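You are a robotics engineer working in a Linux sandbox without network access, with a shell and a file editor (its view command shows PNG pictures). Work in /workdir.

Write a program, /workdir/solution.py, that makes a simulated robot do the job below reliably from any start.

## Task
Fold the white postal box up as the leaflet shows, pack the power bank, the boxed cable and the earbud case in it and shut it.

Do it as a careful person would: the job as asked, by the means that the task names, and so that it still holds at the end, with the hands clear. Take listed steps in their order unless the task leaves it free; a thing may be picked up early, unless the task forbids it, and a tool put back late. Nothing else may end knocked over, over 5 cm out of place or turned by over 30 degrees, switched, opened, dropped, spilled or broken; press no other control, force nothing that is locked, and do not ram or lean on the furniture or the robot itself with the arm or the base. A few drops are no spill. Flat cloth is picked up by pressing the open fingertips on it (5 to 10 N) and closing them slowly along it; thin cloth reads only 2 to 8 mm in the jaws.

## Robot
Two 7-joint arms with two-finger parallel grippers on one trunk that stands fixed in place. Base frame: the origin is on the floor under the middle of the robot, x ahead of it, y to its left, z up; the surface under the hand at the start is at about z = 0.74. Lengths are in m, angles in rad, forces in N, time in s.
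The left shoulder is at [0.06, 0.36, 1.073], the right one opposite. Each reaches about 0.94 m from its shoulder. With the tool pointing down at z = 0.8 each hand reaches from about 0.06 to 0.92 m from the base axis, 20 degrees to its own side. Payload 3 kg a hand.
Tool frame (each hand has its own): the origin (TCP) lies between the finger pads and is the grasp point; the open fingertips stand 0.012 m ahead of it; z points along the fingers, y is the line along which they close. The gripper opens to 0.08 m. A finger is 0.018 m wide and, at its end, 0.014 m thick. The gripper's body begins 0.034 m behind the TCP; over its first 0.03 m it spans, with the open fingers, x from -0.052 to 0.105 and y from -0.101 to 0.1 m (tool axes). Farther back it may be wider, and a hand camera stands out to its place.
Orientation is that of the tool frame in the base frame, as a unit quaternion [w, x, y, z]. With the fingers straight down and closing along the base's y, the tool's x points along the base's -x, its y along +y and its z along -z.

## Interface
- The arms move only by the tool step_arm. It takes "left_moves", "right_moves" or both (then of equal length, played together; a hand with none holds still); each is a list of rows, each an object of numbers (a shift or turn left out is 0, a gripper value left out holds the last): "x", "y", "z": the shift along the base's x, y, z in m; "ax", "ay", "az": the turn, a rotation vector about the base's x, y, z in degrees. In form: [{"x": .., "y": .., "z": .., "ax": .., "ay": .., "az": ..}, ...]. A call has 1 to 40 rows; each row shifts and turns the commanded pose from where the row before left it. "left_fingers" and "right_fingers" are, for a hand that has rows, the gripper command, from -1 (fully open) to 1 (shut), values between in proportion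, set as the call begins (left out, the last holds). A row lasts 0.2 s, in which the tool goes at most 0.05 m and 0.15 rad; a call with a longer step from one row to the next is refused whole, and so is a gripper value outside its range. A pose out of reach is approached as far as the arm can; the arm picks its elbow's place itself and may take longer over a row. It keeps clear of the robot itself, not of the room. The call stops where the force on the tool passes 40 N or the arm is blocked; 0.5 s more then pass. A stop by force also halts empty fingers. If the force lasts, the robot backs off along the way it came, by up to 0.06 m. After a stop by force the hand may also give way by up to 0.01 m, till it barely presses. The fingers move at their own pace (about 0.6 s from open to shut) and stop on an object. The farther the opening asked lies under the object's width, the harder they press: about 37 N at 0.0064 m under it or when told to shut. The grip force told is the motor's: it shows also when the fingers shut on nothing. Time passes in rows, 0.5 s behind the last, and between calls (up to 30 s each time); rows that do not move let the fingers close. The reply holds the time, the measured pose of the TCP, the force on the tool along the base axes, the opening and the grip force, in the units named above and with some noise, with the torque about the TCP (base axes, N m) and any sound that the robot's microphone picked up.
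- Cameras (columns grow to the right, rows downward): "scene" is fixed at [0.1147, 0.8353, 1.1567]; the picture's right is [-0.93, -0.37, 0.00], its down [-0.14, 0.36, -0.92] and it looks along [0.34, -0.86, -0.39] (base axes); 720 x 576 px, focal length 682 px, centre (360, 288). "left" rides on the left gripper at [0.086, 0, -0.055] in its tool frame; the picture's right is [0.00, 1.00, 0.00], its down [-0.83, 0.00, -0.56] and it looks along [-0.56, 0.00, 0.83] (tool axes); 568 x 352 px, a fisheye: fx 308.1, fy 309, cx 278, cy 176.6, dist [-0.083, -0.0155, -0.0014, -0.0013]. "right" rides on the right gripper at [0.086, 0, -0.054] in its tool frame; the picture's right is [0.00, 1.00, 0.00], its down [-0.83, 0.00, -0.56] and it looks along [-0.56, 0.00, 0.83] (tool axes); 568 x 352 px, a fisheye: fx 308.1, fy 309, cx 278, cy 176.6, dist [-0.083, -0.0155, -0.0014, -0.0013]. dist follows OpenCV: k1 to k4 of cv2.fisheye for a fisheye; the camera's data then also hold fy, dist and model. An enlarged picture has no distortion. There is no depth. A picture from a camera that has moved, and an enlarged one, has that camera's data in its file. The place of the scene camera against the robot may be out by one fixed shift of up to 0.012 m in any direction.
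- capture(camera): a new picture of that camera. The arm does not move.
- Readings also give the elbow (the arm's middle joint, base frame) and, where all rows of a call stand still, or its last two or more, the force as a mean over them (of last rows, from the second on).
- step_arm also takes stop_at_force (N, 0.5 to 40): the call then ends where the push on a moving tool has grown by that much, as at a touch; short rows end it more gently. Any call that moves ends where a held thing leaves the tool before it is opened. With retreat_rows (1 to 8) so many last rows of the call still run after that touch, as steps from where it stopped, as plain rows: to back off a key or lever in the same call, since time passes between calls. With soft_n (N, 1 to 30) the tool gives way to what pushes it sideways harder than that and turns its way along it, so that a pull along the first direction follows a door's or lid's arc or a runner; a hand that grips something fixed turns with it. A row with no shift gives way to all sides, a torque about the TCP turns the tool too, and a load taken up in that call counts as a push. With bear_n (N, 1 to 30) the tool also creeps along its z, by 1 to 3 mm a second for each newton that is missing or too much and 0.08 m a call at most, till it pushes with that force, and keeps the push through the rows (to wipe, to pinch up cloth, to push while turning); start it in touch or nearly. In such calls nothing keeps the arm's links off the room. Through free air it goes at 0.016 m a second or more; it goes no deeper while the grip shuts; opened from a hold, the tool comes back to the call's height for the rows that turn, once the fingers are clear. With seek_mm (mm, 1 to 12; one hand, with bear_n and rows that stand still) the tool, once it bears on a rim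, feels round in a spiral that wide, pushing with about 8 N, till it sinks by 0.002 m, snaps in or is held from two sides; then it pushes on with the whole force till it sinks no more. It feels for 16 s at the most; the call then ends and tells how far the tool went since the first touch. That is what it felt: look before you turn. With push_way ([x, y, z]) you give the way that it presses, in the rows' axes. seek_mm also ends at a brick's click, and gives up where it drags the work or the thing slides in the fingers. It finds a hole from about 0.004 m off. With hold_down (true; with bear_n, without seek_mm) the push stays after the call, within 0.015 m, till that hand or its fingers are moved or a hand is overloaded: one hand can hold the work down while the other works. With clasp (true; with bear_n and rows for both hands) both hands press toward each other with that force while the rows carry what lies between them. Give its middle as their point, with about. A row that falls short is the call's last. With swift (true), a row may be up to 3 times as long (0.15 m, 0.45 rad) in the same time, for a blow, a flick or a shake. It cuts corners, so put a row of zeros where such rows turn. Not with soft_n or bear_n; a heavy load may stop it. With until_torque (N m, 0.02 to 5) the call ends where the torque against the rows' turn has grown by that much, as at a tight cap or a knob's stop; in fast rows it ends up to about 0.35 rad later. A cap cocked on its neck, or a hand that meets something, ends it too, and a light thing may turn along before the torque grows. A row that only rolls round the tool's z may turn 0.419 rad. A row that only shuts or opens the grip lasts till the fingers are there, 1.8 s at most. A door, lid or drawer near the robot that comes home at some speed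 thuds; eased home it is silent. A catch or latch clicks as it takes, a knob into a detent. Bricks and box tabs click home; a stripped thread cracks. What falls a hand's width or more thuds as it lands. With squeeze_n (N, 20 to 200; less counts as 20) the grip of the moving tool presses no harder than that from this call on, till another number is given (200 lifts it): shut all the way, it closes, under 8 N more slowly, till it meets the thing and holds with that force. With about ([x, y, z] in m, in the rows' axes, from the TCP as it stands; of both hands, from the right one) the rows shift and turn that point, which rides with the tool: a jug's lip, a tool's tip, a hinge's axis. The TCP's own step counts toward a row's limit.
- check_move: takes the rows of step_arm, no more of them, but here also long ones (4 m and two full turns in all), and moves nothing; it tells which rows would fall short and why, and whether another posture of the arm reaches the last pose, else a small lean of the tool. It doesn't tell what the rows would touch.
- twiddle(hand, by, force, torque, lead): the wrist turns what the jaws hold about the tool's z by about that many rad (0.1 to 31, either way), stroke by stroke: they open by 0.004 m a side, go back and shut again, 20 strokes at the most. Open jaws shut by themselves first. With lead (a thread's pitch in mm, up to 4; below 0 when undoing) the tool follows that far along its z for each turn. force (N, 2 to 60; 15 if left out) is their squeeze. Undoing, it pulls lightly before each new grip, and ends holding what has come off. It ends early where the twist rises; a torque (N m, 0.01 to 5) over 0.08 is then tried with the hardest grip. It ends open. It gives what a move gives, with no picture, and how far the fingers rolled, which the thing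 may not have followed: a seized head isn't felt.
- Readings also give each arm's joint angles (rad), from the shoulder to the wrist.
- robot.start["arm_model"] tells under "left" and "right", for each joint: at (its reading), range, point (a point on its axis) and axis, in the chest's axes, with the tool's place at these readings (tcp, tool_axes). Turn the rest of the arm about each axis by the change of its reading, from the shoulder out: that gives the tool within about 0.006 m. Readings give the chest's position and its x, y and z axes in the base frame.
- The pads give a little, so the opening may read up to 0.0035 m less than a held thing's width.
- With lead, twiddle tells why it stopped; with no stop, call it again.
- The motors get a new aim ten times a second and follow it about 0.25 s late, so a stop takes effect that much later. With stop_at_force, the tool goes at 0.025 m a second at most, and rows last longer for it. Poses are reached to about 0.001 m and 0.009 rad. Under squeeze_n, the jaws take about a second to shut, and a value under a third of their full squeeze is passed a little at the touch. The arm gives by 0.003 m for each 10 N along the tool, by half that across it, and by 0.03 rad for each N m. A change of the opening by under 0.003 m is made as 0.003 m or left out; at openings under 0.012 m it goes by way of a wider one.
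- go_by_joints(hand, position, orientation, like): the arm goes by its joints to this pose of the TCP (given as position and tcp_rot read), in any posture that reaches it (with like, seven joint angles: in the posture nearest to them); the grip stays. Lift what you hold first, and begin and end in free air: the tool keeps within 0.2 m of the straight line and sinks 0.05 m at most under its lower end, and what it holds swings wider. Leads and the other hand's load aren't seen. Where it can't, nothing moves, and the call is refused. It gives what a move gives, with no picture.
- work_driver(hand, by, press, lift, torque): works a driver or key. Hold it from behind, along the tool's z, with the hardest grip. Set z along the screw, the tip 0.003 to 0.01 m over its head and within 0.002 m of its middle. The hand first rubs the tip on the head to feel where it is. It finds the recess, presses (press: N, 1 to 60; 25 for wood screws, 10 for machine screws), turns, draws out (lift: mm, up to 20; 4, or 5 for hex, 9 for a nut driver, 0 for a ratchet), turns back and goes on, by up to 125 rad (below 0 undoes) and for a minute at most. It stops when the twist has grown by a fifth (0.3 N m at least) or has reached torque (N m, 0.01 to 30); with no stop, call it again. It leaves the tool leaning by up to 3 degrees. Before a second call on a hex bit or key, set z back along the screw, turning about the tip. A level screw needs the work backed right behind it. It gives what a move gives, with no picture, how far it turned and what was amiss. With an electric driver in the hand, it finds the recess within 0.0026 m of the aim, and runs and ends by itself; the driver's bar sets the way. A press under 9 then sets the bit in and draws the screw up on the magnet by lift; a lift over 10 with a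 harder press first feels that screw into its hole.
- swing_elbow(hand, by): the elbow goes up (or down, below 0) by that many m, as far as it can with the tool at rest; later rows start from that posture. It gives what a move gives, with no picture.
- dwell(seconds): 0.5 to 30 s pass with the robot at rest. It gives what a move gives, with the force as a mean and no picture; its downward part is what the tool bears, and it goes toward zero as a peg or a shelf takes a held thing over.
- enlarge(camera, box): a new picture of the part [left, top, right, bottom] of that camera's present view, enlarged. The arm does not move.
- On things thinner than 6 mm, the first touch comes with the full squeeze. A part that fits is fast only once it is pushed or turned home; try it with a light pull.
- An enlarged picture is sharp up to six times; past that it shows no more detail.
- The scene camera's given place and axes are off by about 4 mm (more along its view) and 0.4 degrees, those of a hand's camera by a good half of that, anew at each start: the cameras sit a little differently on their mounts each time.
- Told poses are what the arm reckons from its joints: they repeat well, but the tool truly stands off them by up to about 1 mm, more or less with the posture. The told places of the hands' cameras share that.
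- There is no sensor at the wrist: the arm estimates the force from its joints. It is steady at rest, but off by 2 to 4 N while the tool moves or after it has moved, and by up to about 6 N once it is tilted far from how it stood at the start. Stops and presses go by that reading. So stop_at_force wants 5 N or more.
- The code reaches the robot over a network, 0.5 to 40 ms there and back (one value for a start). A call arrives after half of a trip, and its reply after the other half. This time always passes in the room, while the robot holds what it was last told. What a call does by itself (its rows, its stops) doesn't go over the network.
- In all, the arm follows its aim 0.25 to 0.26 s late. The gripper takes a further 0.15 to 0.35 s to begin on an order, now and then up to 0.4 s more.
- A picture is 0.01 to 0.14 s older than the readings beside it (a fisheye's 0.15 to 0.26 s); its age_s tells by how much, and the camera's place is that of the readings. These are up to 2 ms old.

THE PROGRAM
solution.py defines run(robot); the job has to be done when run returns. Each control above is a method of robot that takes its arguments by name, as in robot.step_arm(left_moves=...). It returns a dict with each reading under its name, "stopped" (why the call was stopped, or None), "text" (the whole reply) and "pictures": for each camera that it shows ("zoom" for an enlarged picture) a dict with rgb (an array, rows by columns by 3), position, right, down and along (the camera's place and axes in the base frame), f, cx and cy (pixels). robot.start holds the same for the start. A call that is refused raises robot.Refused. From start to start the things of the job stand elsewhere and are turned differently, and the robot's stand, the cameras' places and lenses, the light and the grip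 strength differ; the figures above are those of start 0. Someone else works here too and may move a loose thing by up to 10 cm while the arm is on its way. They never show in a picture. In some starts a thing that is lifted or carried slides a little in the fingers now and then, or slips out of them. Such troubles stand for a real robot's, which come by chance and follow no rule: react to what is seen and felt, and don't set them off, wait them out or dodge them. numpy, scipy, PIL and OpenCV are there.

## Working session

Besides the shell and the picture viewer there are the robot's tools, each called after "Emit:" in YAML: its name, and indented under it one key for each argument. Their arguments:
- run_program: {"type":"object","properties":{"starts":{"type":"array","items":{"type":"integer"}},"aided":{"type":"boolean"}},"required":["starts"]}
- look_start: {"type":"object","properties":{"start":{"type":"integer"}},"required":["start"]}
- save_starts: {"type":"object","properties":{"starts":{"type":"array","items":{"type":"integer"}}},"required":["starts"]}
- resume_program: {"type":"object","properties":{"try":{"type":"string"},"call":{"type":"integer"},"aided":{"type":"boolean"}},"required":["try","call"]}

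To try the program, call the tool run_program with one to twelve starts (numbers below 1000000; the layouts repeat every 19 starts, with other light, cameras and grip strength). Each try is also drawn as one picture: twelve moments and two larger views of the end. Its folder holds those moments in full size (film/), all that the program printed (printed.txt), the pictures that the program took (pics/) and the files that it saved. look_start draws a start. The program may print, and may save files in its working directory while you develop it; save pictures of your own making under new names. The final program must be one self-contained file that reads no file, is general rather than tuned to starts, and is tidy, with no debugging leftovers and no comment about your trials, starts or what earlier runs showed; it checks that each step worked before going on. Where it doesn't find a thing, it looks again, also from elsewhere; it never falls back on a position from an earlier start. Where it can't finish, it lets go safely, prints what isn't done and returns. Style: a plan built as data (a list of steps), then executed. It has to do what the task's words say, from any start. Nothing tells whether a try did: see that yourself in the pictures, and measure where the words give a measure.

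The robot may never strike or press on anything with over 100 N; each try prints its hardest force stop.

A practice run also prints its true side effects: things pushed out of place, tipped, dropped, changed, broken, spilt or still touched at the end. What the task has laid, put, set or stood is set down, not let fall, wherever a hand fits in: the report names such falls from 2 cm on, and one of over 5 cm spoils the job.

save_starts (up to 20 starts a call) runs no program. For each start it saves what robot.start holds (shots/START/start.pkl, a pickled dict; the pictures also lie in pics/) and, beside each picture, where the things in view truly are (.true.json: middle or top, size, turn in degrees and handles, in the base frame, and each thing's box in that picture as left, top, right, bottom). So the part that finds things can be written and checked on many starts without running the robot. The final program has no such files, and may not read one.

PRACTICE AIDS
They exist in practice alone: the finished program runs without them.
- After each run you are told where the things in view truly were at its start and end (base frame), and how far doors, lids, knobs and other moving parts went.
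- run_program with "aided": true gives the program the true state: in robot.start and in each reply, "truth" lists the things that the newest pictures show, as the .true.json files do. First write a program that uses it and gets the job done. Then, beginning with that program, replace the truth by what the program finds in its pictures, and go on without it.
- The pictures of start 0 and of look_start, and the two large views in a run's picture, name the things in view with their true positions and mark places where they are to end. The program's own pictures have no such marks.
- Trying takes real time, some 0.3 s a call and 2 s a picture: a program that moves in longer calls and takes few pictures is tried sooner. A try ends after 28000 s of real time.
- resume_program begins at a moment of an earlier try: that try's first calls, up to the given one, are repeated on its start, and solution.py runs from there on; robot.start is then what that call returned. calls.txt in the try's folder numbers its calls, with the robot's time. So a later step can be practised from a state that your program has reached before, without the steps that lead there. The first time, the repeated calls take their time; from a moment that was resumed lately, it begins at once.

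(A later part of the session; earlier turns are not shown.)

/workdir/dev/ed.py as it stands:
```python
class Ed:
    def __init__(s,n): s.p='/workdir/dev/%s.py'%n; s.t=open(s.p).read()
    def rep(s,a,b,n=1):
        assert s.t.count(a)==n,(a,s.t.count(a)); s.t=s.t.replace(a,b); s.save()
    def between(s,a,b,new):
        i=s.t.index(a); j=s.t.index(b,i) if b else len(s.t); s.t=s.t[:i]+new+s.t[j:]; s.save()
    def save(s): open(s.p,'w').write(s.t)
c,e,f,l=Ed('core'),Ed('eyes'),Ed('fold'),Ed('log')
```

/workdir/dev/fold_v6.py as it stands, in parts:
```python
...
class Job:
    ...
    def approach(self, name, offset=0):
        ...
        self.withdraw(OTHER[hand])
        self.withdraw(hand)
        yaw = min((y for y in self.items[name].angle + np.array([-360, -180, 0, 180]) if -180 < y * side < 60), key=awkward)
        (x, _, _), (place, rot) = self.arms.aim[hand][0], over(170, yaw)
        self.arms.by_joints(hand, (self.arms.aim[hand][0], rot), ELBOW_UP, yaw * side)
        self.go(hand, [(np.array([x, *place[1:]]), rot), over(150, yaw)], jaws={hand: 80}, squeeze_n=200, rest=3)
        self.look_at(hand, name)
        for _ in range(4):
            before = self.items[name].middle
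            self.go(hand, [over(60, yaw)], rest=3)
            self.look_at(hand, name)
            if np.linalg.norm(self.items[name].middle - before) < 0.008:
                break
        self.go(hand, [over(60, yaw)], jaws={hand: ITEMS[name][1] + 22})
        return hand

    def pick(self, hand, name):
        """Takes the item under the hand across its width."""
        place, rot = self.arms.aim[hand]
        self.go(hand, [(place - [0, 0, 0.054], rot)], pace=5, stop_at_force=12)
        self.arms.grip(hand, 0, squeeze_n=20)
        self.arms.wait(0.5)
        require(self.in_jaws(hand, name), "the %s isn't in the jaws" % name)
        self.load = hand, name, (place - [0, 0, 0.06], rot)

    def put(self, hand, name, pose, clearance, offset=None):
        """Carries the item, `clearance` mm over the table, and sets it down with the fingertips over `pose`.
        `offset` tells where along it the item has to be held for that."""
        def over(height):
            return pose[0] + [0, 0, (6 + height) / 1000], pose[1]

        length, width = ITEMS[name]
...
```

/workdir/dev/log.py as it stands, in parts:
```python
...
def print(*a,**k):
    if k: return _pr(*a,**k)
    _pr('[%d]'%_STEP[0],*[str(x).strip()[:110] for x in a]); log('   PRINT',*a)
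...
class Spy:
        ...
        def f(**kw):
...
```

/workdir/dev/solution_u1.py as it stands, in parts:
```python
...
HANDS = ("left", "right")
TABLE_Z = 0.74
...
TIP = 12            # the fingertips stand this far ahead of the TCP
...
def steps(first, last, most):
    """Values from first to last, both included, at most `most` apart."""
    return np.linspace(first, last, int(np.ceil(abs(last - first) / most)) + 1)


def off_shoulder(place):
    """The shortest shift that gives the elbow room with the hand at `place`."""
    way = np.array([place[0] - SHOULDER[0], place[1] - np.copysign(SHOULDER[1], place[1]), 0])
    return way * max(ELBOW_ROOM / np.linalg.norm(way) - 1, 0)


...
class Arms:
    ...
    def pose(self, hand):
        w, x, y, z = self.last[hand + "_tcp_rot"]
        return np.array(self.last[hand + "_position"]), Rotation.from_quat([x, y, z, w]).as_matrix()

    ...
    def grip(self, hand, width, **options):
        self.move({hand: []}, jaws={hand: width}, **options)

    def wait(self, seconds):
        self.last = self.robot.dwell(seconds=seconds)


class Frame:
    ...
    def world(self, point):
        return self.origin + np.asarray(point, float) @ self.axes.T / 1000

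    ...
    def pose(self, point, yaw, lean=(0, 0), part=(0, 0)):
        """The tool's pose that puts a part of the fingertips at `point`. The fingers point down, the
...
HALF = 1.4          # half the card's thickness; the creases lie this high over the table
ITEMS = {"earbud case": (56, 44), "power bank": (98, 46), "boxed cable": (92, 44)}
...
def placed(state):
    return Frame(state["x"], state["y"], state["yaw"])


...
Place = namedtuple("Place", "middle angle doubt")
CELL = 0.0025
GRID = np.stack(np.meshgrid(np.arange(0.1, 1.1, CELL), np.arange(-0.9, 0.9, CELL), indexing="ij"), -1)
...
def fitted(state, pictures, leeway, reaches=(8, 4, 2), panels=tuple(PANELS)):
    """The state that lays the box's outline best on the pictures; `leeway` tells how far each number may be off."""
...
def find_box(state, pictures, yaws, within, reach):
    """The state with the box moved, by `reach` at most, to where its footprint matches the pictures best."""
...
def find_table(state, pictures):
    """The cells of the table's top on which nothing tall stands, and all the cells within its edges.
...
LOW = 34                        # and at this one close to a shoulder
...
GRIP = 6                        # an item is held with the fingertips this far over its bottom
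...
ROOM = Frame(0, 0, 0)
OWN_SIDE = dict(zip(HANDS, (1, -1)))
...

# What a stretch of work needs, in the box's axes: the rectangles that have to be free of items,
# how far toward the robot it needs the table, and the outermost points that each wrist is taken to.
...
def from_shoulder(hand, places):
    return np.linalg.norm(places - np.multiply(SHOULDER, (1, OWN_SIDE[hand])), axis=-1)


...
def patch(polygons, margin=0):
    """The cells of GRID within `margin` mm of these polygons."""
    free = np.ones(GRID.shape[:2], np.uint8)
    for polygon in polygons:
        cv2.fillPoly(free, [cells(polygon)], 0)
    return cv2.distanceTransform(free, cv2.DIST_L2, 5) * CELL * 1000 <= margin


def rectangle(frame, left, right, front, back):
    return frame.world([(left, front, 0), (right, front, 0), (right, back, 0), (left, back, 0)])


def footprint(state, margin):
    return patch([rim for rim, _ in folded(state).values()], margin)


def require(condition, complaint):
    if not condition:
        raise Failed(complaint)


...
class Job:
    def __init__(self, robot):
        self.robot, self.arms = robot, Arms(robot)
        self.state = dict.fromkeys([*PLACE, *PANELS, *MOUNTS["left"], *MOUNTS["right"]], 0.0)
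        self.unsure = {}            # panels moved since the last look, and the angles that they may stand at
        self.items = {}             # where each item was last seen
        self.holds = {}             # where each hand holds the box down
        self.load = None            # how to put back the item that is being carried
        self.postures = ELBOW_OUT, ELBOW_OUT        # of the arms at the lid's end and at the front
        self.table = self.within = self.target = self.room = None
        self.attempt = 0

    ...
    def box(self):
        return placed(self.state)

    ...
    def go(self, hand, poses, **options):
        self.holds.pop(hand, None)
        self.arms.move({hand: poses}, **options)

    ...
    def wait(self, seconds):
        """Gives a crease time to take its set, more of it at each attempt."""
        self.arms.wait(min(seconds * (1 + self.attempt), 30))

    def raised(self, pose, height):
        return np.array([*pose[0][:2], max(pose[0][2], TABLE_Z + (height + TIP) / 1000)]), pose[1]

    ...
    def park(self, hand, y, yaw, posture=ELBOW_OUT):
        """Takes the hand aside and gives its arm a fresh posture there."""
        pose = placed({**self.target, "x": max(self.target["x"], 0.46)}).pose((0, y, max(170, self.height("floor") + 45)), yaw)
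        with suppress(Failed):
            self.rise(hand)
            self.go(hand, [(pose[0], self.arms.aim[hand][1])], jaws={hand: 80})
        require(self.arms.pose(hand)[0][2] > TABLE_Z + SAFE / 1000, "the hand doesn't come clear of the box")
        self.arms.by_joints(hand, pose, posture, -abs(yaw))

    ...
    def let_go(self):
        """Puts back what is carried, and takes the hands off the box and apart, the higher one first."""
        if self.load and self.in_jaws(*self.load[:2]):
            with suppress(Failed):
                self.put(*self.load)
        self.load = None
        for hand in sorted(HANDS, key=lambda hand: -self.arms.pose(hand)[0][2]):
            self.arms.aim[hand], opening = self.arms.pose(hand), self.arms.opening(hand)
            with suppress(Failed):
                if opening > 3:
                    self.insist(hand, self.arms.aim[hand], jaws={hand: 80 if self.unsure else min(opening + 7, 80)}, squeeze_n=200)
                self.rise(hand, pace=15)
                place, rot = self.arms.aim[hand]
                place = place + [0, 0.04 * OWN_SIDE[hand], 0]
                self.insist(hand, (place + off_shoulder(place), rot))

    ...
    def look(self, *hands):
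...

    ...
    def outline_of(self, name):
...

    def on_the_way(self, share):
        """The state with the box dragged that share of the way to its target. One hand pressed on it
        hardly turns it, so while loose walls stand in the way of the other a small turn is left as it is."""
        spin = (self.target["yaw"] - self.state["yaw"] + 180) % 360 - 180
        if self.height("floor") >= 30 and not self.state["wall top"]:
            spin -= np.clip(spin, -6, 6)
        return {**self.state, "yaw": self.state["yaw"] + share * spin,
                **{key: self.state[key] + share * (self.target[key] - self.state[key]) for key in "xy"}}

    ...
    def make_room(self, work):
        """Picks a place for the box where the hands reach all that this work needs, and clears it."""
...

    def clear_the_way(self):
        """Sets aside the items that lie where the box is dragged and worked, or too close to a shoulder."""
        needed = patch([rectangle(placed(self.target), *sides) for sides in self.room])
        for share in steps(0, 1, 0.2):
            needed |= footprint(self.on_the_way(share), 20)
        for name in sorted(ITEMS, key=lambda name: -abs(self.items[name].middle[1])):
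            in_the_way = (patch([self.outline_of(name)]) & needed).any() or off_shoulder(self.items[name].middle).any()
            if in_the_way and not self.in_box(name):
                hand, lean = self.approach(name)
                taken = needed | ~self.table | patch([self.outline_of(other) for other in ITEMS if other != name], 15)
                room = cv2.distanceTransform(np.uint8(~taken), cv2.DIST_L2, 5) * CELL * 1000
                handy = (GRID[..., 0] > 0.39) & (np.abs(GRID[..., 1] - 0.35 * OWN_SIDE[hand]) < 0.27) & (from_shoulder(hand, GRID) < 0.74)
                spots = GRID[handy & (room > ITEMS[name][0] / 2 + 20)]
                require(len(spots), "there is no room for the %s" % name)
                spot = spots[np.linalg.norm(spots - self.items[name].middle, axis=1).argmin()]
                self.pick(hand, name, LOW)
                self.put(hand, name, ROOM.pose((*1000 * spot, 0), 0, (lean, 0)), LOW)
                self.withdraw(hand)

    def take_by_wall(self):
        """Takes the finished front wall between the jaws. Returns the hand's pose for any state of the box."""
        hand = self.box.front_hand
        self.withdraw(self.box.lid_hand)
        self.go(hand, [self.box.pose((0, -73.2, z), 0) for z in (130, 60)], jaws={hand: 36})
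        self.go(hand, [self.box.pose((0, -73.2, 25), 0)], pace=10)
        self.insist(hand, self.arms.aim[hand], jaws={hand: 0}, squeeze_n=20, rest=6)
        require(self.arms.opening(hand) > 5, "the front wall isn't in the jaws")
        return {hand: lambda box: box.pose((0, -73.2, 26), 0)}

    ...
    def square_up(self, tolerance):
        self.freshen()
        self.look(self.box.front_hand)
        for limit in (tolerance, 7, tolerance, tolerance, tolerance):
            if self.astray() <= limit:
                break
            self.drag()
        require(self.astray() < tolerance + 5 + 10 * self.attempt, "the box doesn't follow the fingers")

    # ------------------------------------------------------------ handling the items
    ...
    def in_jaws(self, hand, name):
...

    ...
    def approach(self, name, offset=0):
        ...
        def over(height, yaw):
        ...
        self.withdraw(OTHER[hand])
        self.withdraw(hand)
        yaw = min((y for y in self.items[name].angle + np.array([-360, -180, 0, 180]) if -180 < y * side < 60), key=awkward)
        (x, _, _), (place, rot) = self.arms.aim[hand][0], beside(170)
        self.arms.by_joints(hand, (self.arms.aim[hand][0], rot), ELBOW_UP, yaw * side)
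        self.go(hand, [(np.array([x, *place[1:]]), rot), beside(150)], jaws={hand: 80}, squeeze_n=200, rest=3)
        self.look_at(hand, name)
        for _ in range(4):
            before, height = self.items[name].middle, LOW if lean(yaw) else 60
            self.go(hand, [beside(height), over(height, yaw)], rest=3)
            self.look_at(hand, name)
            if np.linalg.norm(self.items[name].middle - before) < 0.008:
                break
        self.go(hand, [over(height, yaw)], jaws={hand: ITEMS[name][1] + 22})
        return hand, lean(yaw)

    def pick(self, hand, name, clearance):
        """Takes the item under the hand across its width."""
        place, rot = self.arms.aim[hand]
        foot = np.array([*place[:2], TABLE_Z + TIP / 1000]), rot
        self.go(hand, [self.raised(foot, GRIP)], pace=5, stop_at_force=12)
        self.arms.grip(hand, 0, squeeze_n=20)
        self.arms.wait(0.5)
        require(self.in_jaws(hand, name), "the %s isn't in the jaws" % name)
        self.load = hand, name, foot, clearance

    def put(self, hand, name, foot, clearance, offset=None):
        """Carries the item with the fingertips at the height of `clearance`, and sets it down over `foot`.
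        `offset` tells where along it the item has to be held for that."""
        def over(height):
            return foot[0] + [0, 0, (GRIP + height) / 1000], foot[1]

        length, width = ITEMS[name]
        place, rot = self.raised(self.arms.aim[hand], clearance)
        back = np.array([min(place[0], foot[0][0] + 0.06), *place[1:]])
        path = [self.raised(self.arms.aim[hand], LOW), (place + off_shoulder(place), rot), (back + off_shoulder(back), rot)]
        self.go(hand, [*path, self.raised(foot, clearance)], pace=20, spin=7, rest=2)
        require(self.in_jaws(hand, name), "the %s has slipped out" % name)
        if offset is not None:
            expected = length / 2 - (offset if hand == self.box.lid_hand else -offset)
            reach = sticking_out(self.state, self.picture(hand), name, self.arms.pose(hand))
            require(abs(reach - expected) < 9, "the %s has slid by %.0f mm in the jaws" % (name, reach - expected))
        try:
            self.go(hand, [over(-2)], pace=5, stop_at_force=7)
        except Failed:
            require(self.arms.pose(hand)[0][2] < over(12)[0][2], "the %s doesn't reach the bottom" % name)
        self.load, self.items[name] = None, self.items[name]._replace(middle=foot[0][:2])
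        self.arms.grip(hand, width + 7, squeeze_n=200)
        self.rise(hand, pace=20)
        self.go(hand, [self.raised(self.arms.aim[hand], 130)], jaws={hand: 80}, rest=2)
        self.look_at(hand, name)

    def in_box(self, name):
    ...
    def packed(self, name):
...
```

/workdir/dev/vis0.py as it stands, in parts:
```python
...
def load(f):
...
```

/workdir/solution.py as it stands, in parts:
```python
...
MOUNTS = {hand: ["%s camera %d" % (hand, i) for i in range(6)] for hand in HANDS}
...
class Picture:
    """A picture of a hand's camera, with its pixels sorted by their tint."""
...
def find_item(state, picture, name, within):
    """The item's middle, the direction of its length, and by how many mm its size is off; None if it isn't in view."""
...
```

View /workdir/runs/152_start1006/film.png

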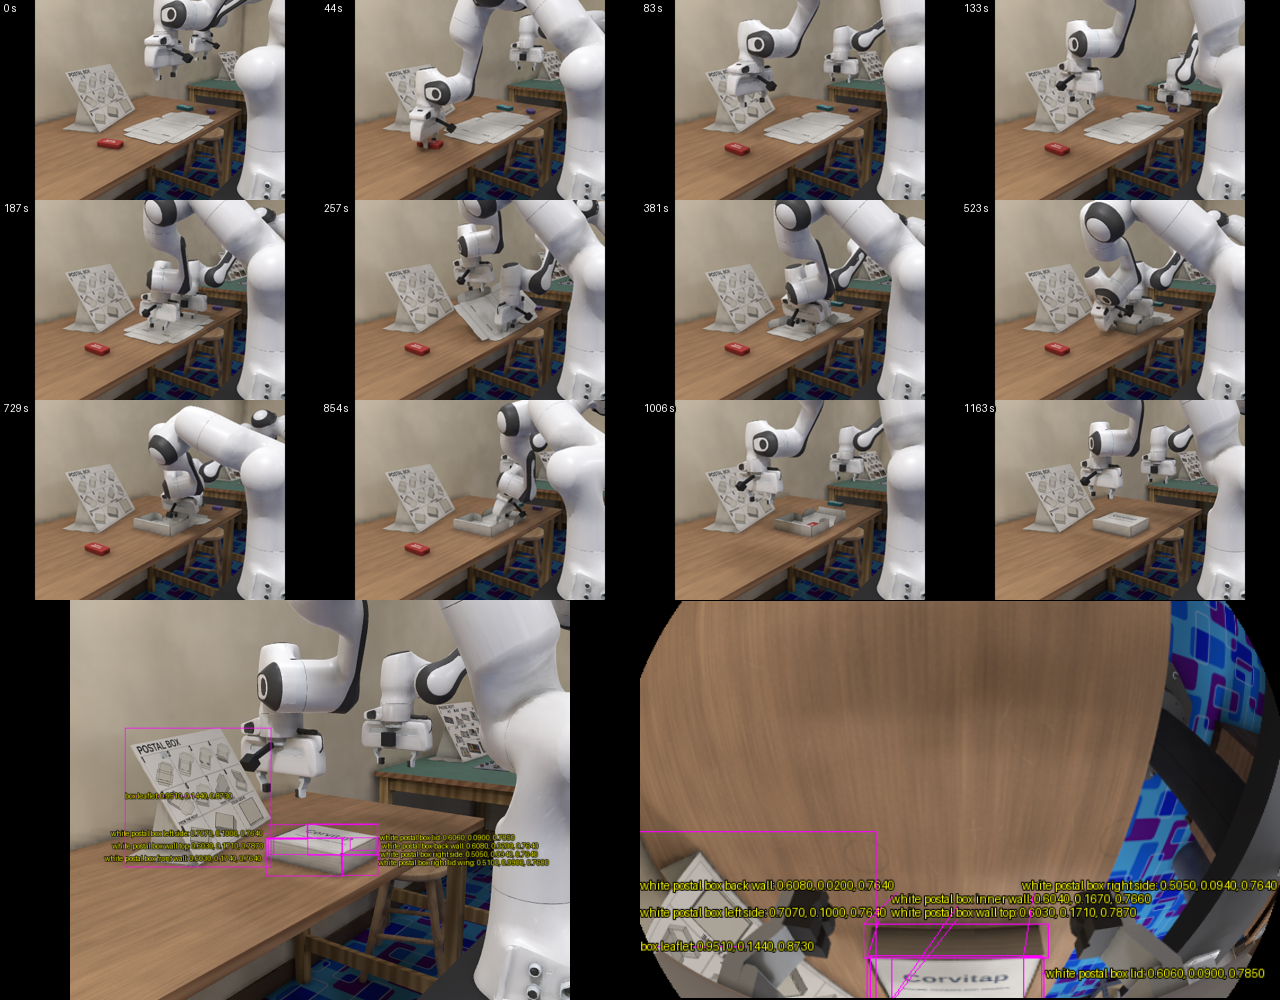

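```bash
cd /workdir && cat > dev/inside.py <<'E'
import sys,glob,os,cv2,numpy as np
rows=[]
for d in sys.argv[1:]:
    p=sorted(glob.glob(d+'/pics/*.png'),key=lambda f:int(os.path.basename(f).split('_')[0]))
    ims=[cv2.resize(cv2.imread(f),(340,211)) for f in (p[-3],p[-1])]
    cv2.putText(ims[0],d.split('start')[1],(5,22),0,0.7,(0,255,255),2)
    rows.append(np.hstack(ims))
if len(rows)%2: rows.append(rows[0]*0)
cv2.imwrite('pics/t.png',np.vstack([np.hstack(rows[i:i+2]) for i in range(0,len(rows),2)]))
E
python3 dev/inside.py runs/152_*
```

```text
(no output)
```

View /workdir/pics/t.png

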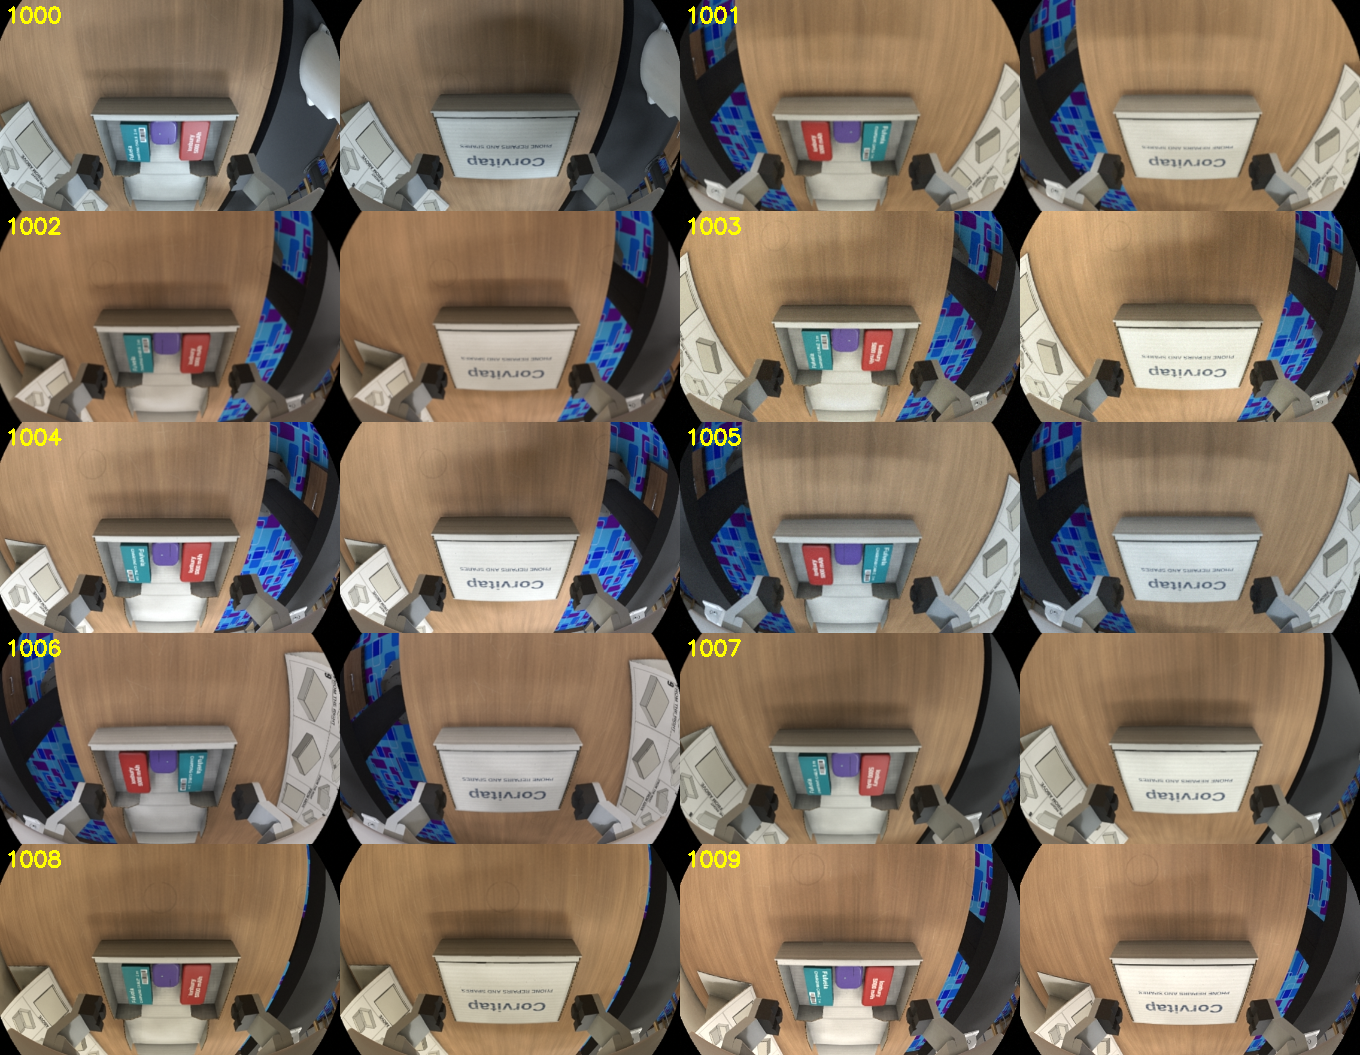

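```bash
cd /workdir && sed -n 1,45p runs/152_start1009/calls.txt | cut -c1-150; ls runs/152_start1009/pics | grep png | head -20 | tr '\n' ' '; grep -n -i "stop\|limit" runs/152_start1001/calls.txt | cut -c1-200 | head -12
```

```text
1 1.4 s step_arm
2 3.1 s step_arm
3 3.1 s capture
4 3.2 s capture
5 4.5 s step_arm
6 4.5 s capture
7 4.6 s capture
8 8.2 s go_by_joints
9 12.2 s go_by_joints
10 13.2 s dwell
11 13.2 s capture
12 13.3 s capture
13 27.1 s step_arm
14 28.4 s step_arm
15 33.0 s go_by_joints
16 35.2 s step_arm
17 35.2 s capture
18 37.3 s step_arm
19 37.3 s capture
20 38.8 s step_arm
21 41.5 s step_arm
22 43.0 s step_arm
23 44.0 s dwell
24 44.7 s step_arm
25 45.5 s step_arm
26 47.0 s step_arm
27 47.7 s step_arm
28 49.2 s step_arm
29 52.6 s go_by_joints
30 54.1 s step_arm
31 55.7 s go_by_joints
32 57.2 s step_arm
33 60.3 s step_arm
34 60.3 s capture
35 60.4 s capture
36 61.8 s step_arm
37 61.8 s capture
38 61.8 s capture
39 67.5 s step_arm
40 69.7 s go_by_joints
41 71.6 s step_arm
42 73.9 s go_by_joints
43 75.2 s step_arm
44 76.5 s step_arm
45 76.5 s capture
000_left.png 000_right.png 000_scene.png 003_left.png 004_right.png 006_left.png 007_right.png 013_left.png 014_right.png 021_left.png 023_left.png 042_left.png 043_right.png 046_left.png 047_right.png 056_left.png 057_right.png 064_right.png 066_right.png 079_right.png 
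```

```bash
cd /workdir && python3 - <<'E'
import cv2,numpy as np,json,sys
sys.path.insert(0,'/workdir')
import solution as S
d='runs/152_start1009/pics/'
ims=[cv2.imread(d+n+'.png') for n in ('003_left','023_left','042_left')]
cv2.imwrite('pics/t.png',np.hstack([cv2.resize(i,(426,264)) for i in ims]))
from PIL import Image
state=dict.fromkeys([*S.PLACE,*S.PANELS,*S.MOUNTS['left'],*S.MOUNTS['right']],0.0)
for n in ('003_left','021_left','023_left','042_left'):
    j=json.load(open(d+n+'.json')); shot={k:(np.array(v) if isinstance(v,list) else v) for k,v in j.items()}; shot['rgb']=np.array(Image.open(d+n+'.png').convert('RGB'))
    p=S.Picture('left',shot,state,[])
    print(n,S.find_item(state,p,'power bank',np.linalg.norm(S.GRID-(0.6,0.35),axis=-1)<0.25))
E
```

```text
003_left Place(middle=array([0.59931396, 0.34170172]), angle=82.4053726196289, doubt=np.float64(2.8873558044433594))
021_left Place(middle=array([0.60151245, 0.34597247]), angle=82.14661407470703, doubt=np.float64(0.9532623291015625))
023_left Place(middle=array([0.60226489, 0.34641333]), angle=82.303955078125, doubt=np.float64(1.3089332580566406))
042_left Place(middle=array([0.6855014 , 0.38308337]), angle=85.91441345214844, doubt=np.float64(4.913135528564453))
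```

View /workdir/pics/t.png

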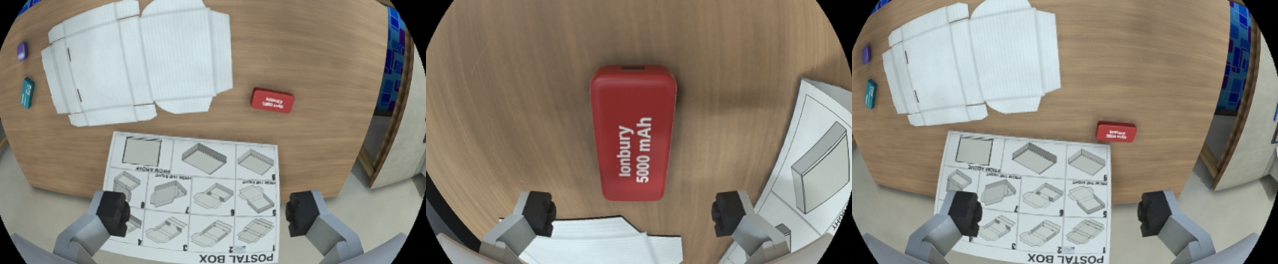

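```bash
cd /workdir && python3 - <<'E'
import glob,re,numpy as np
for d in sorted(glob.glob('runs/1[0-5]*')):
    try: L=open(d+'/log.txt').read().splitlines()
    except: continue
    st=0
    for i,l in enumerate(L):
        if l.startswith('====='): st=l[6:40]
        if 'held thing left' in l and 'PRINT' not in l and ('pack' in st or 'make room' in st):
            pos=lambda l:(re.search(r'\*[LW] +\[([^\]]*)\]',l) or [0,None])[1]
            prev=[x for x in L[max(0,i-4):i] if pos(x)]
            t=lambda l:int(re.search(r't *(\d+)',l)[1])
            if not prev: continue
            a,b=np.array(pos(prev[-1]).split(),float),np.array(pos(l).split(),float)
            print(d[5:],st[:22],a.round(),'->',b.round(),'dist %.0f'%np.linalg.norm((a-b)[:2]),'dt',t(l)-t(prev[-1]),re.search(r'row \d+',l)[0])
E
```

```text
114_start1 28 pack the boxed cabl [ -94. -396.    6.] -> [ -50. -265.   64.] dist 139 dt 5 row 13
115_start2 1 make room for the wo [112. 391.   6.] -> [115. 427.  34.] dist 36 dt 5 row 17
122_start3 1 make room for the wo [-143. -256.    6.] -> [-188. -424.   34.] dist 175 dt 5 row 14
122_start8 26 pack the earbud cas [ -92. -413.    6.] -> [ -49. -227.   65.] dist 191 dt 5 row 15
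126_start2 1 make room for the wo [  10. -280.    5.] -> [ 103. -340.   34.] dist 111 dt 7 row 27
128_start12 29 pack the power bank [ 48. 688.   7.] -> [-11. 515.  66.] dist 183 dt 4 row 16
142_start47 1 make room for the wo [ -90. -261.    7.] -> [  68. -431.   36.] dist 232 dt 7 row 32
142_start47 30 pack the power bank [-48.  20.  30.] -> [ 62. 678.  65.] dist 668 dt 8 row 38
145_start61 1 make room for the wo [-212.  341.    7.] -> [-146.  428.   35.] dist 109 dt 7 row 23
150_start71 31 pack the boxed cabl [ -62. -382.    6.] -> [ -62. -382.   65.] dist 0 dt 2 row 5
150_start72 1 make room for the wo [ 173. -168.    7.] -> [ 210. -273.   35.] dist 111 dt 4 row 14
150_start72 29 pack the earbud cas [ 256. -267.    6.] -> [ 244. -268.   65.] dist 11 dt 3 row 5
150_start73 1 make room for the wo [233. 265.   6.] -> [243. 284.  34.] dist 21 dt 3 row 6
150_start76 29 pack the earbud cas [ 175. -276.    5.] -> [  70. -253.   65.] dist 107 dt 4 row 11
150_start76 31 pack the boxed cabl [  25. -370.    6.] -> [  31. -266.   64.] dist 104 dt 4 row 11
```

```bash
cd /workdir && ls shots | tr '\n' ' '; cat > dev/masks.py <<'E'
import sys,glob,os,json,pickle,numpy as np,cv2
sys.path.insert(0,'/workdir')
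import importlib.util
spec=importlib.util.spec_from_file_location('S','/workdir/dev/solution_u1.py'); S=importlib.util.module_from_spec(spec); spec.loader.exec_module(S)
from PIL import Image
out={}
for d in sorted(glob.glob('runs/14[25]_*')+glob.glob('runs/15[02]_*')):
    n=int(d.split('start')[1])%19
    if n in out: continue
    P=[p for p in sorted(glob.glob(d+'/pics/*.json')) if not os.path.basename(p).startswith('000') and 'true' not in p and 'scene' not in p][:6]
    state=dict.fromkeys([*S.PLACE,*S.PANELS,*S.MOUNTS['left'],*S.MOUNTS['right']],0.0)
    pics=[]
    for p in P:
        j=json.load(open(p)); shot={k:(np.array(v) if isinstance(v,list) else v) for k,v in j.items()}; shot['rgb']=np.array(Image.open(p[:-5]+'.png').convert('RGB'))
        pics.append(S.Picture('left' if 'left' in p else 'right',shot,state,[]))
    st=S.fitted(S.find_box(state,pics[:4],range(-178,180,3),True,np.inf),pics[:4],S.PLACE)
    table,within=S.find_table(st,pics[:4])
    items={k:min([q for p in pics for q in [S.find_item(st,p,k,within)] if q],key=lambda q:q.doubt) for k in S.ITEMS}
    out[n]=dict(state=st,table=table,within=within,items={k:tuple(v) for k,v in items.items()})
    col=np.argmin(abs(S.GRID[0,:,1]-st['y'])); xs=S.GRID[within[:,col],col,0]; bl=S.GRID[within&~table&(S.GRID[...,0]>st['x'])&(abs(S.GRID[...,1]-st['y'])<0.4)]
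    print(n,'box %.2f %.2f %.0f'%(st['x'],st['y'],st['yaw']),'edge %.2f far %.2f'%(xs.min(),xs.max()),'blocked from', bl[bl[:,0].argmin()].round(2) if len(bl) else None,flush=True)
pickle.dump(out,open('dev/masks.pkl','wb'))
E
python3 dev/masks.py | sort -n
```

```text
0 1 10 11 12 13 14 15 16 17 18 2 3 4 5 6 7 8 9 0 box 0.40 -0.05 -5 edge 0.19 far 0.88 blocked from [0.63 0.3 ]
1 box 0.49 0.02 -6 edge 0.24 far 0.93 blocked from [0.72 0.31]
2 box 0.52 -0.05 5 edge 0.30 far 0.98 blocked from [ 0.7  -0.03]
3 box 0.71 0.05 6 edge 0.49 far 1.08 blocked from [ 0.93 -0.24]
4 box 0.51 -0.06 -4 edge 0.25 far 0.92 blocked from [0.68 0.18]
5 box 0.45 0.05 2 edge 0.29 far 0.99 blocked from [0.73 0.05]
6 box 0.44 0.07 -156 edge 0.24 far 0.91 blocked from [ 0.68 -0.12]
7 box 0.51 0.10 178 edge 0.29 far 0.96 blocked from [ 0.75 -0.18]
8 box 0.39 -0.18 4 edge 0.24 far 0.91 blocked from [0.66 0.07]
9 box 0.37 0.03 -6 edge 0.19 far 0.84 blocked from [ 0.57 -0.06]
10 box 0.57 -0.03 180 edge 0.34 far 0.93 blocked from [0.78 0.11]
11 box 0.48 -0.08 16 edge 0.29 far 0.93 blocked from [ 0.65 -0.34]
12 box 0.40 -0.06 4 edge 0.19 far 0.88 blocked from [0.57 0.13]
13 box 0.53 0.12 170 edge 0.39 far 0.97 blocked from [ 0.84 -0.19]
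14 box 0.48 -0.00 21 edge 0.32 far 1.03 blocked from [ 0.74 -0.02]
15 box 0.54 -0.01 4 edge 0.39 far 1.06 blocked from [0.82 0.13]
16 box 0.59 -0.01 28 edge 0.42 far 1.08 blocked from [ 0.86 -0.15]
17 box 0.62 0.08 177 edge 0.39 far 1.06 blocked from [ 0.84 -0.14]
18 box 0.59 0.09 -179 edge 0.44 far 1.09 blocked from [0.8  0.31]
```

```bash
cd /workdir && cat > dev/roomtest.py <<'E'
import sys,pickle,numpy as np,cv2,importlib.util
from multiprocessing import Pool
spec=importlib.util.spec_from_file_location('S',sys.argv[1]); S=importlib.util.module_from_spec(spec); spec.loader.exec_module(S)
M=pickle.load(open('/workdir/dev/masks.pkl','rb'))
class J(S.Job):
    def __init__(s): s.target=None; s.attempt=0; s.moved=[]
    def approach(s,name,offset=0):
        h=S.HANDS[int(s.items[name].middle[1]<0)]; return h,0
    def pick(s,*a): pass
    def withdraw(s,*a): pass
    def put(s,hand,name,foot,c):
        s.moved.append((name[:5],*np.round(foot[0][:2],2))); s.items[name]=S.Place(foot[0][:2],0.0,0)
def one(seed):
    r=np.random.default_rng(seed)
    while 1:
        i,k=r.integers(19,size=2); a,b=M[i],M[k]; flip=r.random()<.5
        j=J(); j.table,j.within=(a[n][:,::-1] if flip else a[n] for n in('table','within')); j.table=np.ascontiguousarray(j.table)
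        j.state=dict(a['state']); 
        if flip: j.state.update(y=-j.state['y'],yaw=180-j.state['yaw'])
        j.state['yaw']+=r.normal()*6; j.state['x']+=r.normal()*.015; j.state['y']+=r.normal()*.03
        fp=S.footprint(j.state,0)
        if (fp&~j.table).sum()>20: continue
        j.items={}
        for n,(m,ang,_) in b['items'].items():
            j.items[n]=S.Place(m+(j.state['x']-b['state']['x'],0)+r.normal(size=2)*.02,r.uniform(0,180),0)
        ok=True; used=S.footprint(j.state,10)|~j.table
        for n in j.items:
            p=S.patch([j.outline_of(n)],8); ok&=not (p&used).any(); used|=p
            m=j.items[n].middle; ok&=S.from_shoulder(S.HANDS[int(m[1]<0)],m)<0.8
        if ok: break
    o=[]
    try:
        for w in (S.ON_FRONT,S.ON_BACK,S.ON_LID):
            j.make_room(w); t=j.target; box=S.placed(t)
            cr=S.patch([S.rectangle(box,w.bed,202,-195,320)])&~j.table
            st=sum(max(S.ELBOW_ROOM-d,0,d-S.REACH) for h,P in((box.lid_hand,w.lid_wrist),(box.front_hand,w.front_wrist)) for p in P for d in [S.from_shoulder(h,box.world((*p,0))[:2])])
            o.append('%.2f,%.2f c%d s%.0f'%(t['x'],t['y'],cr.sum(),1000*st))
            j.state={**j.state,**{q:t[q] for q in('x','y','yaw')}}
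            if w is S.ON_FRONT: j.state.update(S.LOCKED)
        res='ok'
    except S.Failed as e: res=str(e)
    return seed,int(i),bool(flip),res,o,len(j.moved)
with Pool(4) as p: R=p.map(one,range(int(sys.argv[2])))
print(sum(r[3]=='ok' for r in R),'of',len(R),'moves',np.bincount([r[5] for r in R]))
seen=set()
for r in R:
    bad=any(int(x.split(' c')[1].split()[0])>150 or int(x.split(' s')[1])>3 for x in r[4])
    if r[3]!='ok' or bad and (r[1],r[2]) not in seen: print(r); seen.add((r[1],r[2]))
E
nproc; time timeout 560 python3 dev/roomtest.py dev/solution_u1.py 100
```

```text
2
real	9m20.023s
user	0m0.757s
sys	0m0.113s
```

```bash
cd /workdir && pkill -f roomtest; sed -i 's/^with Pool(4) as p: R=p.map(one,range(int(sys.argv\[2\])))/import time\nR=[]\nfor s_ in range(int(sys.argv[2]),int(sys.argv[3])):\n    t_=time.time(); R.append(one(s_)); print(R[-1],round(time.time()-t_),file=sys.stderr,flush=True)/' dev/roomtest.py && timeout 200 python3 dev/roomtest.py dev/solution_u1.py 0 4
```

```text
4 of 4 moves [0 0 3 0 1]
(0, 9, True, 'ok', ['0.36,-0.06 c29 s0', '0.36,-0.06 c29 s0', '0.36,0.20 c647 s0'], 4)(0, 9, True, 'ok', ['0.36,-0.06 c29 s0', '0.36,-0.06 c29 s0', '0.36,0.20 c647 s0'], 4) 23
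(1, 12, False, 'ok', ['0.38,0.05 c49 s0', '0.38,0.05 c49 s0', '0.38,-0.19 c31 s0'], 2) 24
(2, 3, False, 'ok', ['0.66,-0.09 c107 s0', '0.62,-0.16 c0 s0', '0.66,-0.10 c0 s0'], 2) 23
(3, 0, False, 'ok', ['0.43,0.00 c125 s0', '0.42,0.00 c6 s0', '0.43,0.00 c51 s0'], 2) 23
```

```bash
cd /workdir && (nohup python3 dev/roomtest.py dev/solution_u1.py 4 70 > dev/room.out 2> dev/room.err &) ; cp dev/fold.py dev/fold_v15.py && cp dev/eyes.py dev/eyes_v15.py && python3 - <<'E'
exec(open('/workdir/dev/ed.py').read())
f.between('''    def clear_the_way(self):''','''    def take_by_wall(self):''','''    def needed(self):
        """The cells of the table where the box is dragged and worked."""
        worked = patch([rectangle(placed(self.target), *sides) for sides in self.room])
        return np.any([worked, *(footprint(self.on_the_way(share), 20) for share in steps(0, 1, 0.2))], 0)

    def clear_the_way(self):
        """Sets aside the items that lie where the box is needed, or too close to a shoulder."""
        for name in sorted(ITEMS, key=lambda name: -abs(self.items[name].middle[1])):
            if (self.lies_on(name, self.needed()) or off_shoulder(self.items[name].middle).any()) and not self.in_box(name):
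                self.set_aside(name)

    def set_aside(self, name):
        hand, lean = self.approach(name)
        taken = self.needed() | ~self.table | patch([self.outline_of(other) for other in ITEMS if other != name], 15)
        room = cv2.distanceTransform(np.uint8(~taken), cv2.DIST_L2, 5) * CELL * 1000
        handy = (GRID[..., 0] > 0.39) & (np.abs(GRID[..., 1] - 0.35 * OWN_SIDE[hand]) < 0.27) & (from_shoulder(hand, GRID) < 0.74)
        spots = GRID[handy & (room > ITEMS[name][0] / 2 + 20)]
        require(len(spots), "there is no room for the %s" % name)
        spot = spots[np.linalg.norm(spots - self.items[name].middle, axis=1).argmin()]
        self.pick(hand, name)
        self.put(ROOM.pose((*1000 * spot, 0), 0, (lean, 0)))
        self.withdraw(hand)

''')
f.rep('''    def on_the_way(self, share):''','''    def lies_on(self, name, area):
        return (patch([self.outline_of(name)]) & area).any()

    def on_the_way(self, share):''')
f.between('''    def pick(self, hand, name, clearance):''','''        def over(height):
            return foot[0]''','''    def pick(self, hand, name):
        """Takes the item under the hand across its width; one that leans on the box, as low as the fingers get."""
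        place, rot = self.arms.aim[hand]
        foot = np.array([*place[:2], TABLE_Z + TIP / 1000]), rot
        with suppress(Failed):
            self.go(hand, [self.raised(foot, GRIP)], pace=5, stop_at_force=12)
        self.arms.grip(hand, 0, squeeze_n=20)
        self.arms.wait(0.5)
        require(self.in_jaws(hand, name), "the %s isn't in the jaws" % name)
        self.load = Load(hand, name, foot, max(1000 * (self.arms.aim[hand][0] - foot[0])[2] + self.height("floor") + 12, LOW))

    def put(self, foot, offset=None):
        """Carries the item clear of the walls and sets it down over `foot`. For a place in the box,
        `offset` tells where along it the item has to be held."""
''')
f.rep('''        length, width = ITEMS[name]
        place, rot = self.raised(self.arms.aim[hand], clearance)''','''        hand, name, _, clearance = self.load
        length, width = ITEMS[name]
        place, rot = self.raised(self.arms.aim[hand], clearance)''')
f.rep('''        try:
            self.go(hand, [over(-2)], pace=5, stop_at_force=7)
        except Failed:
            require(self.arms.pose(hand)[0][2] < over(12)[0][2], "the %s doesn't reach the bottom" % name)
''','''        with suppress(Failed):
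            self.go(hand, [over(-2)], pace=5, stop_at_force=7)
        require(offset is None or self.arms.pose(hand)[0][2] < over(12)[0][2], "the %s doesn't reach the bottom" % name)
''')
f.rep('''        if self.load and self.in_jaws(*self.load[:2]):
            with suppress(Failed):
                self.put(*self.load)''','''        if self.load and self.in_jaws(self.load.hand, self.load.name):
            with suppress(Failed):
                self.put(self.load.foot)''')
f.rep('''        self.load = None            # how to put back the item that is being carried
''','''        self.load = None
''')
f.rep('''# What a stretch of work needs''','''# The item that is being carried: the tool's pose on the table where it lay, and the fingertips' height on the way.
Load = namedtuple("Load", "hand name foot clearance")

# What a stretch of work needs''')
f.rep('''        self.look(self.box.front_hand)
        hand, lean = self.approach(name, offset)
        require(not lean, "the %s lies too close to the shoulder" % name)
        if not self.packed(name):
            self.pick(hand, name, 65)
            self.put(hand, name, self.box.pose((x, y + offset, 2 * HALF), 90 if hand == self.box.front_hand else -90), 65, offset)
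''','''        if self.in_box(name) and not self.packed(name):
            self.set_aside(name)
        self.look(self.box.front_hand)
        hand, lean = self.approach(name, offset)
        require(not lean, "the %s lies too close to the shoulder" % name)
        if not self.packed(name):
            self.pick(hand, name)
            self.put(self.box.pose((x, y + offset, 2 * HALF), 90 if hand == self.box.front_hand else -90), offset)
''')
f.rep('''            before, height = self.items[name].middle, LOW if lean(yaw) else 60
''','''            before = self.items[name].middle
            height = 105 if self.lies_on(name, footprint(self.state, 5)) else LOW if lean(yaw) else 60
''')
E
cat dev/log.py | head -120
```

```text
# ---- debugging wrapper
import pickle as _pk
CFG=dict(first=0,last=99,truth=False,state=None)
_STEP=[0]; _OUT=[]; _pr=print
def print(*a,**k):
    if k: return _pr(*a,**k)
    _pr('[%d]'%_STEP[0],*[str(x).strip()[:110] for x in a]); log('   PRINT',*a)
_LOG=open('log.txt','w'); _REC=[]
def _name(k,m):
    k=k[17:]
    for w,s in (('right ',1),('left ',-1)):
        if k.startswith(w): return SIDES[s*m]+k[len(w):].replace('lid wing','wing')
    return k
def _short(k): return ''.join(w[0] for w in k.split()[:-1])+k.split()[-1][:4]
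def log(*a): print(*a,file=_LOG,flush=True)
class Spy:
    def __init__(s,robot):
        s.r=robot; s.start=robot.start; s.Refused=robot.Refused; s.n=CFG.get('call',0); s.T={}; s.job=None; s.fresh={}
    def __getattr__(s,k):
        def f(**kw):
            cmd={h:s.job.arms.aim[h][0]+sum(np.array([m['x'],m['y'],m['z']]) for m in kw[h+'_moves']) for h in HANDS if h+'_moves' in kw}
            if k=='go_by_joints': cmd={kw['hand']:np.array(kw['position'])}
            try: r=getattr(s.r,k)(**kw); s.n+=1
            except s.Refused as e: print('REFUSED',k,e); raise
            if k in('capture','enlarge'):
                for t in r.get('truth',[]): s.T[t['name']]=t; s.fresh[t['name']]=t
                if kw['camera']!='scene': s.pic=(s.n,kw['camera']); _REC.append(('pic',s.n,kw['camera'],r.get('truth'),{h:s.job.arms.pose(h) for h in HANDS}))
            else:
                s.fresh={}; b=s.job.box; o=[]
                for h in HANDS:
                    w,x,y,z=r[h+'_tcp_rot']; R=Rotation.from_quat([x,y,z,w]).as_matrix(); F=np.array(r[h+'_force'])@b.axes
                    if h+'_moves' in kw or kw.get('hand')==h or abs(F).max()>6:
                        o.append('%s%s %s F%s o%.0f'%('*'*(h+'_moves' in kw or kw.get('hand')==h),'L' if h==b.lid_hand else 'W',b.local(np.array(r[h+'_position'])+R[:,2]*.012),np.round(F).astype(int),1000*r[h+'_opening'])+(' d%s'%(1000*(r[h+'_position']-cmd[h])@b.axes) if h in cmd and abs(F).max()<4 and 1000*np.linalg.norm(r[h+'_position']-cmd[h])>1.5 else ''))
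                log('%d t%.0f'%(s.n,r['clock']),k[:4],*o,(r['stopped'] or '')[11:75],r.get('heard',''),*['e%d j%.1f'%(100*abs(r[h+'_elbow'][1]),r[h+'_joint angles'][5]) for h in HANDS])
                if r.get('heard'): print('    heard',r['heard'])
            return r
        return f
def true_state(j):
    T=j.robot.fresh
    if not T: return None
    if sum('postal box ' in k for k in T)<14 or 'white postal box' not in T: j.robot.capture(camera='scene')
    st={}
    if 'white postal box' in T:
        b=true_frame(T); st={'x':b.x,'y':b.y,'yaw':b.yaw}
    st.update({_name(k,j.box.mirror):t['now'] for k,t in T.items() if 'now' in t})
    return st
def compare(j,tag,before,moved=()):
    pic=j.robot.pic; tr=true_state(j); st=j.state
    if tr is None: _OUT.extend('%s=%.0f'%(_short(k),st[k]) for k in moved); return
    _REC.append(('look',*pic,moved,before,dict(st),tr)); _pk.dump(_REC,open('rec.pkl','wb'))
    e=np.array([*j.box.local([tr['x'],tr['y'],0])[:2]*-1,(st['yaw']-tr['yaw']+180)%360-180]) if 'x' in tr else None
    s=' '.join('%s=%.0f/%.0f'%(_short(k),st[k],tr[k]) for k in PANELS if k in tr and (k in moved or abs(st[k]-tr[k])>5))+''.join(' %s=%.0f/?'%(_short(k),st[k]) for k in moved if k not in tr)
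    if tag[0]=='M' or e is None or abs(e[:2]).max()>3.5 or abs(e[2])>0.8: print(tag,pic[0],e,s)
    elif moved: _OUT.append(' '.join('%s=%.0f/%s'%(_short(k),st[k],'%.0f'%tr[k] if k in tr else '?') for k in moved if k==list(moved)[0] or 'ear' not in k.split()))
    log('   LOOK',pic,e,s,'| x %.4f y %.4f yaw %.2f'%(st['x'],st['y'],st['yaw']))
    if CFG['truth']: st.update(tr)
_bel=Job.believe
def believe(j,guess,pictures):
    before=dict(guess); moved=dict(j.unsure); ok=False
    try: _bel(j,guess,pictures); ok=True
    finally:
        compare(j,('look' if ok else 'MISFIT')+(' x%d'%len(pictures))*(len(pictures)>1),before,moved); log('   AGREE',sum(p.agreement(j.state) for p in pictures)/len(pictures))
Job.believe=believe
_so=sticking_out
def sticking_out(*a):
    r=_so(*a); log('   STICK',r); return r
_fi=find_item
def find_item(state,picture,name,within,*a):
    r=_fi(state,picture,name,within,*a); t=_SPY.fresh.get(name)
    if r and t: log('   ITEM',name,1000*(r.middle-t['centre'][:2]),'%.0f doubt %.1f'%((r.angle-t['yaw']+90)%180-90,r.doubt))
    return r
def _save(job,n):
    _pk.dump({**{k:v for k,v in job.__dict__.items() if k not in('robot','arms')},'items':{k:tuple(v) for k,v in job.items.items()},'aim':job.arms.aim,'call':job.robot.n},open('st%d.pkl'%n,'wb'))
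def run(robot):
    global _SPY
    _SPY=spy=Spy(robot); job=spy.job=Job(spy)
    if CFG['state']:
        import base64,zlib; d=_pk.loads(zlib.decompress(base64.b64decode(CFG['state'])))
        job.arms.aim=d.pop('aim'); spy.n=d.pop('call'); job.__dict__.update(d); job.items={k:Place(*v) for k,v in job.items.items()}
    for number,(title,move,*arguments) in enumerate(PLAN):
        if not CFG['first']<=number<=CFG['last']: continue
        _STEP[0]=number; log('=====',number,title,'call',spy.n)
        _save(job,number)
        if not carry_out(job,getattr(Job,move.__name__),arguments):
            with suppress(Failed,robot.Refused): job.let_go()
            _pr(*_OUT); print('NOT DONE'); return
    _pr(*_OUT); print('END call',spy.n,'t=%.0f'%job.arms.last['clock'])
    _save(job,CFG['last']+1)
```

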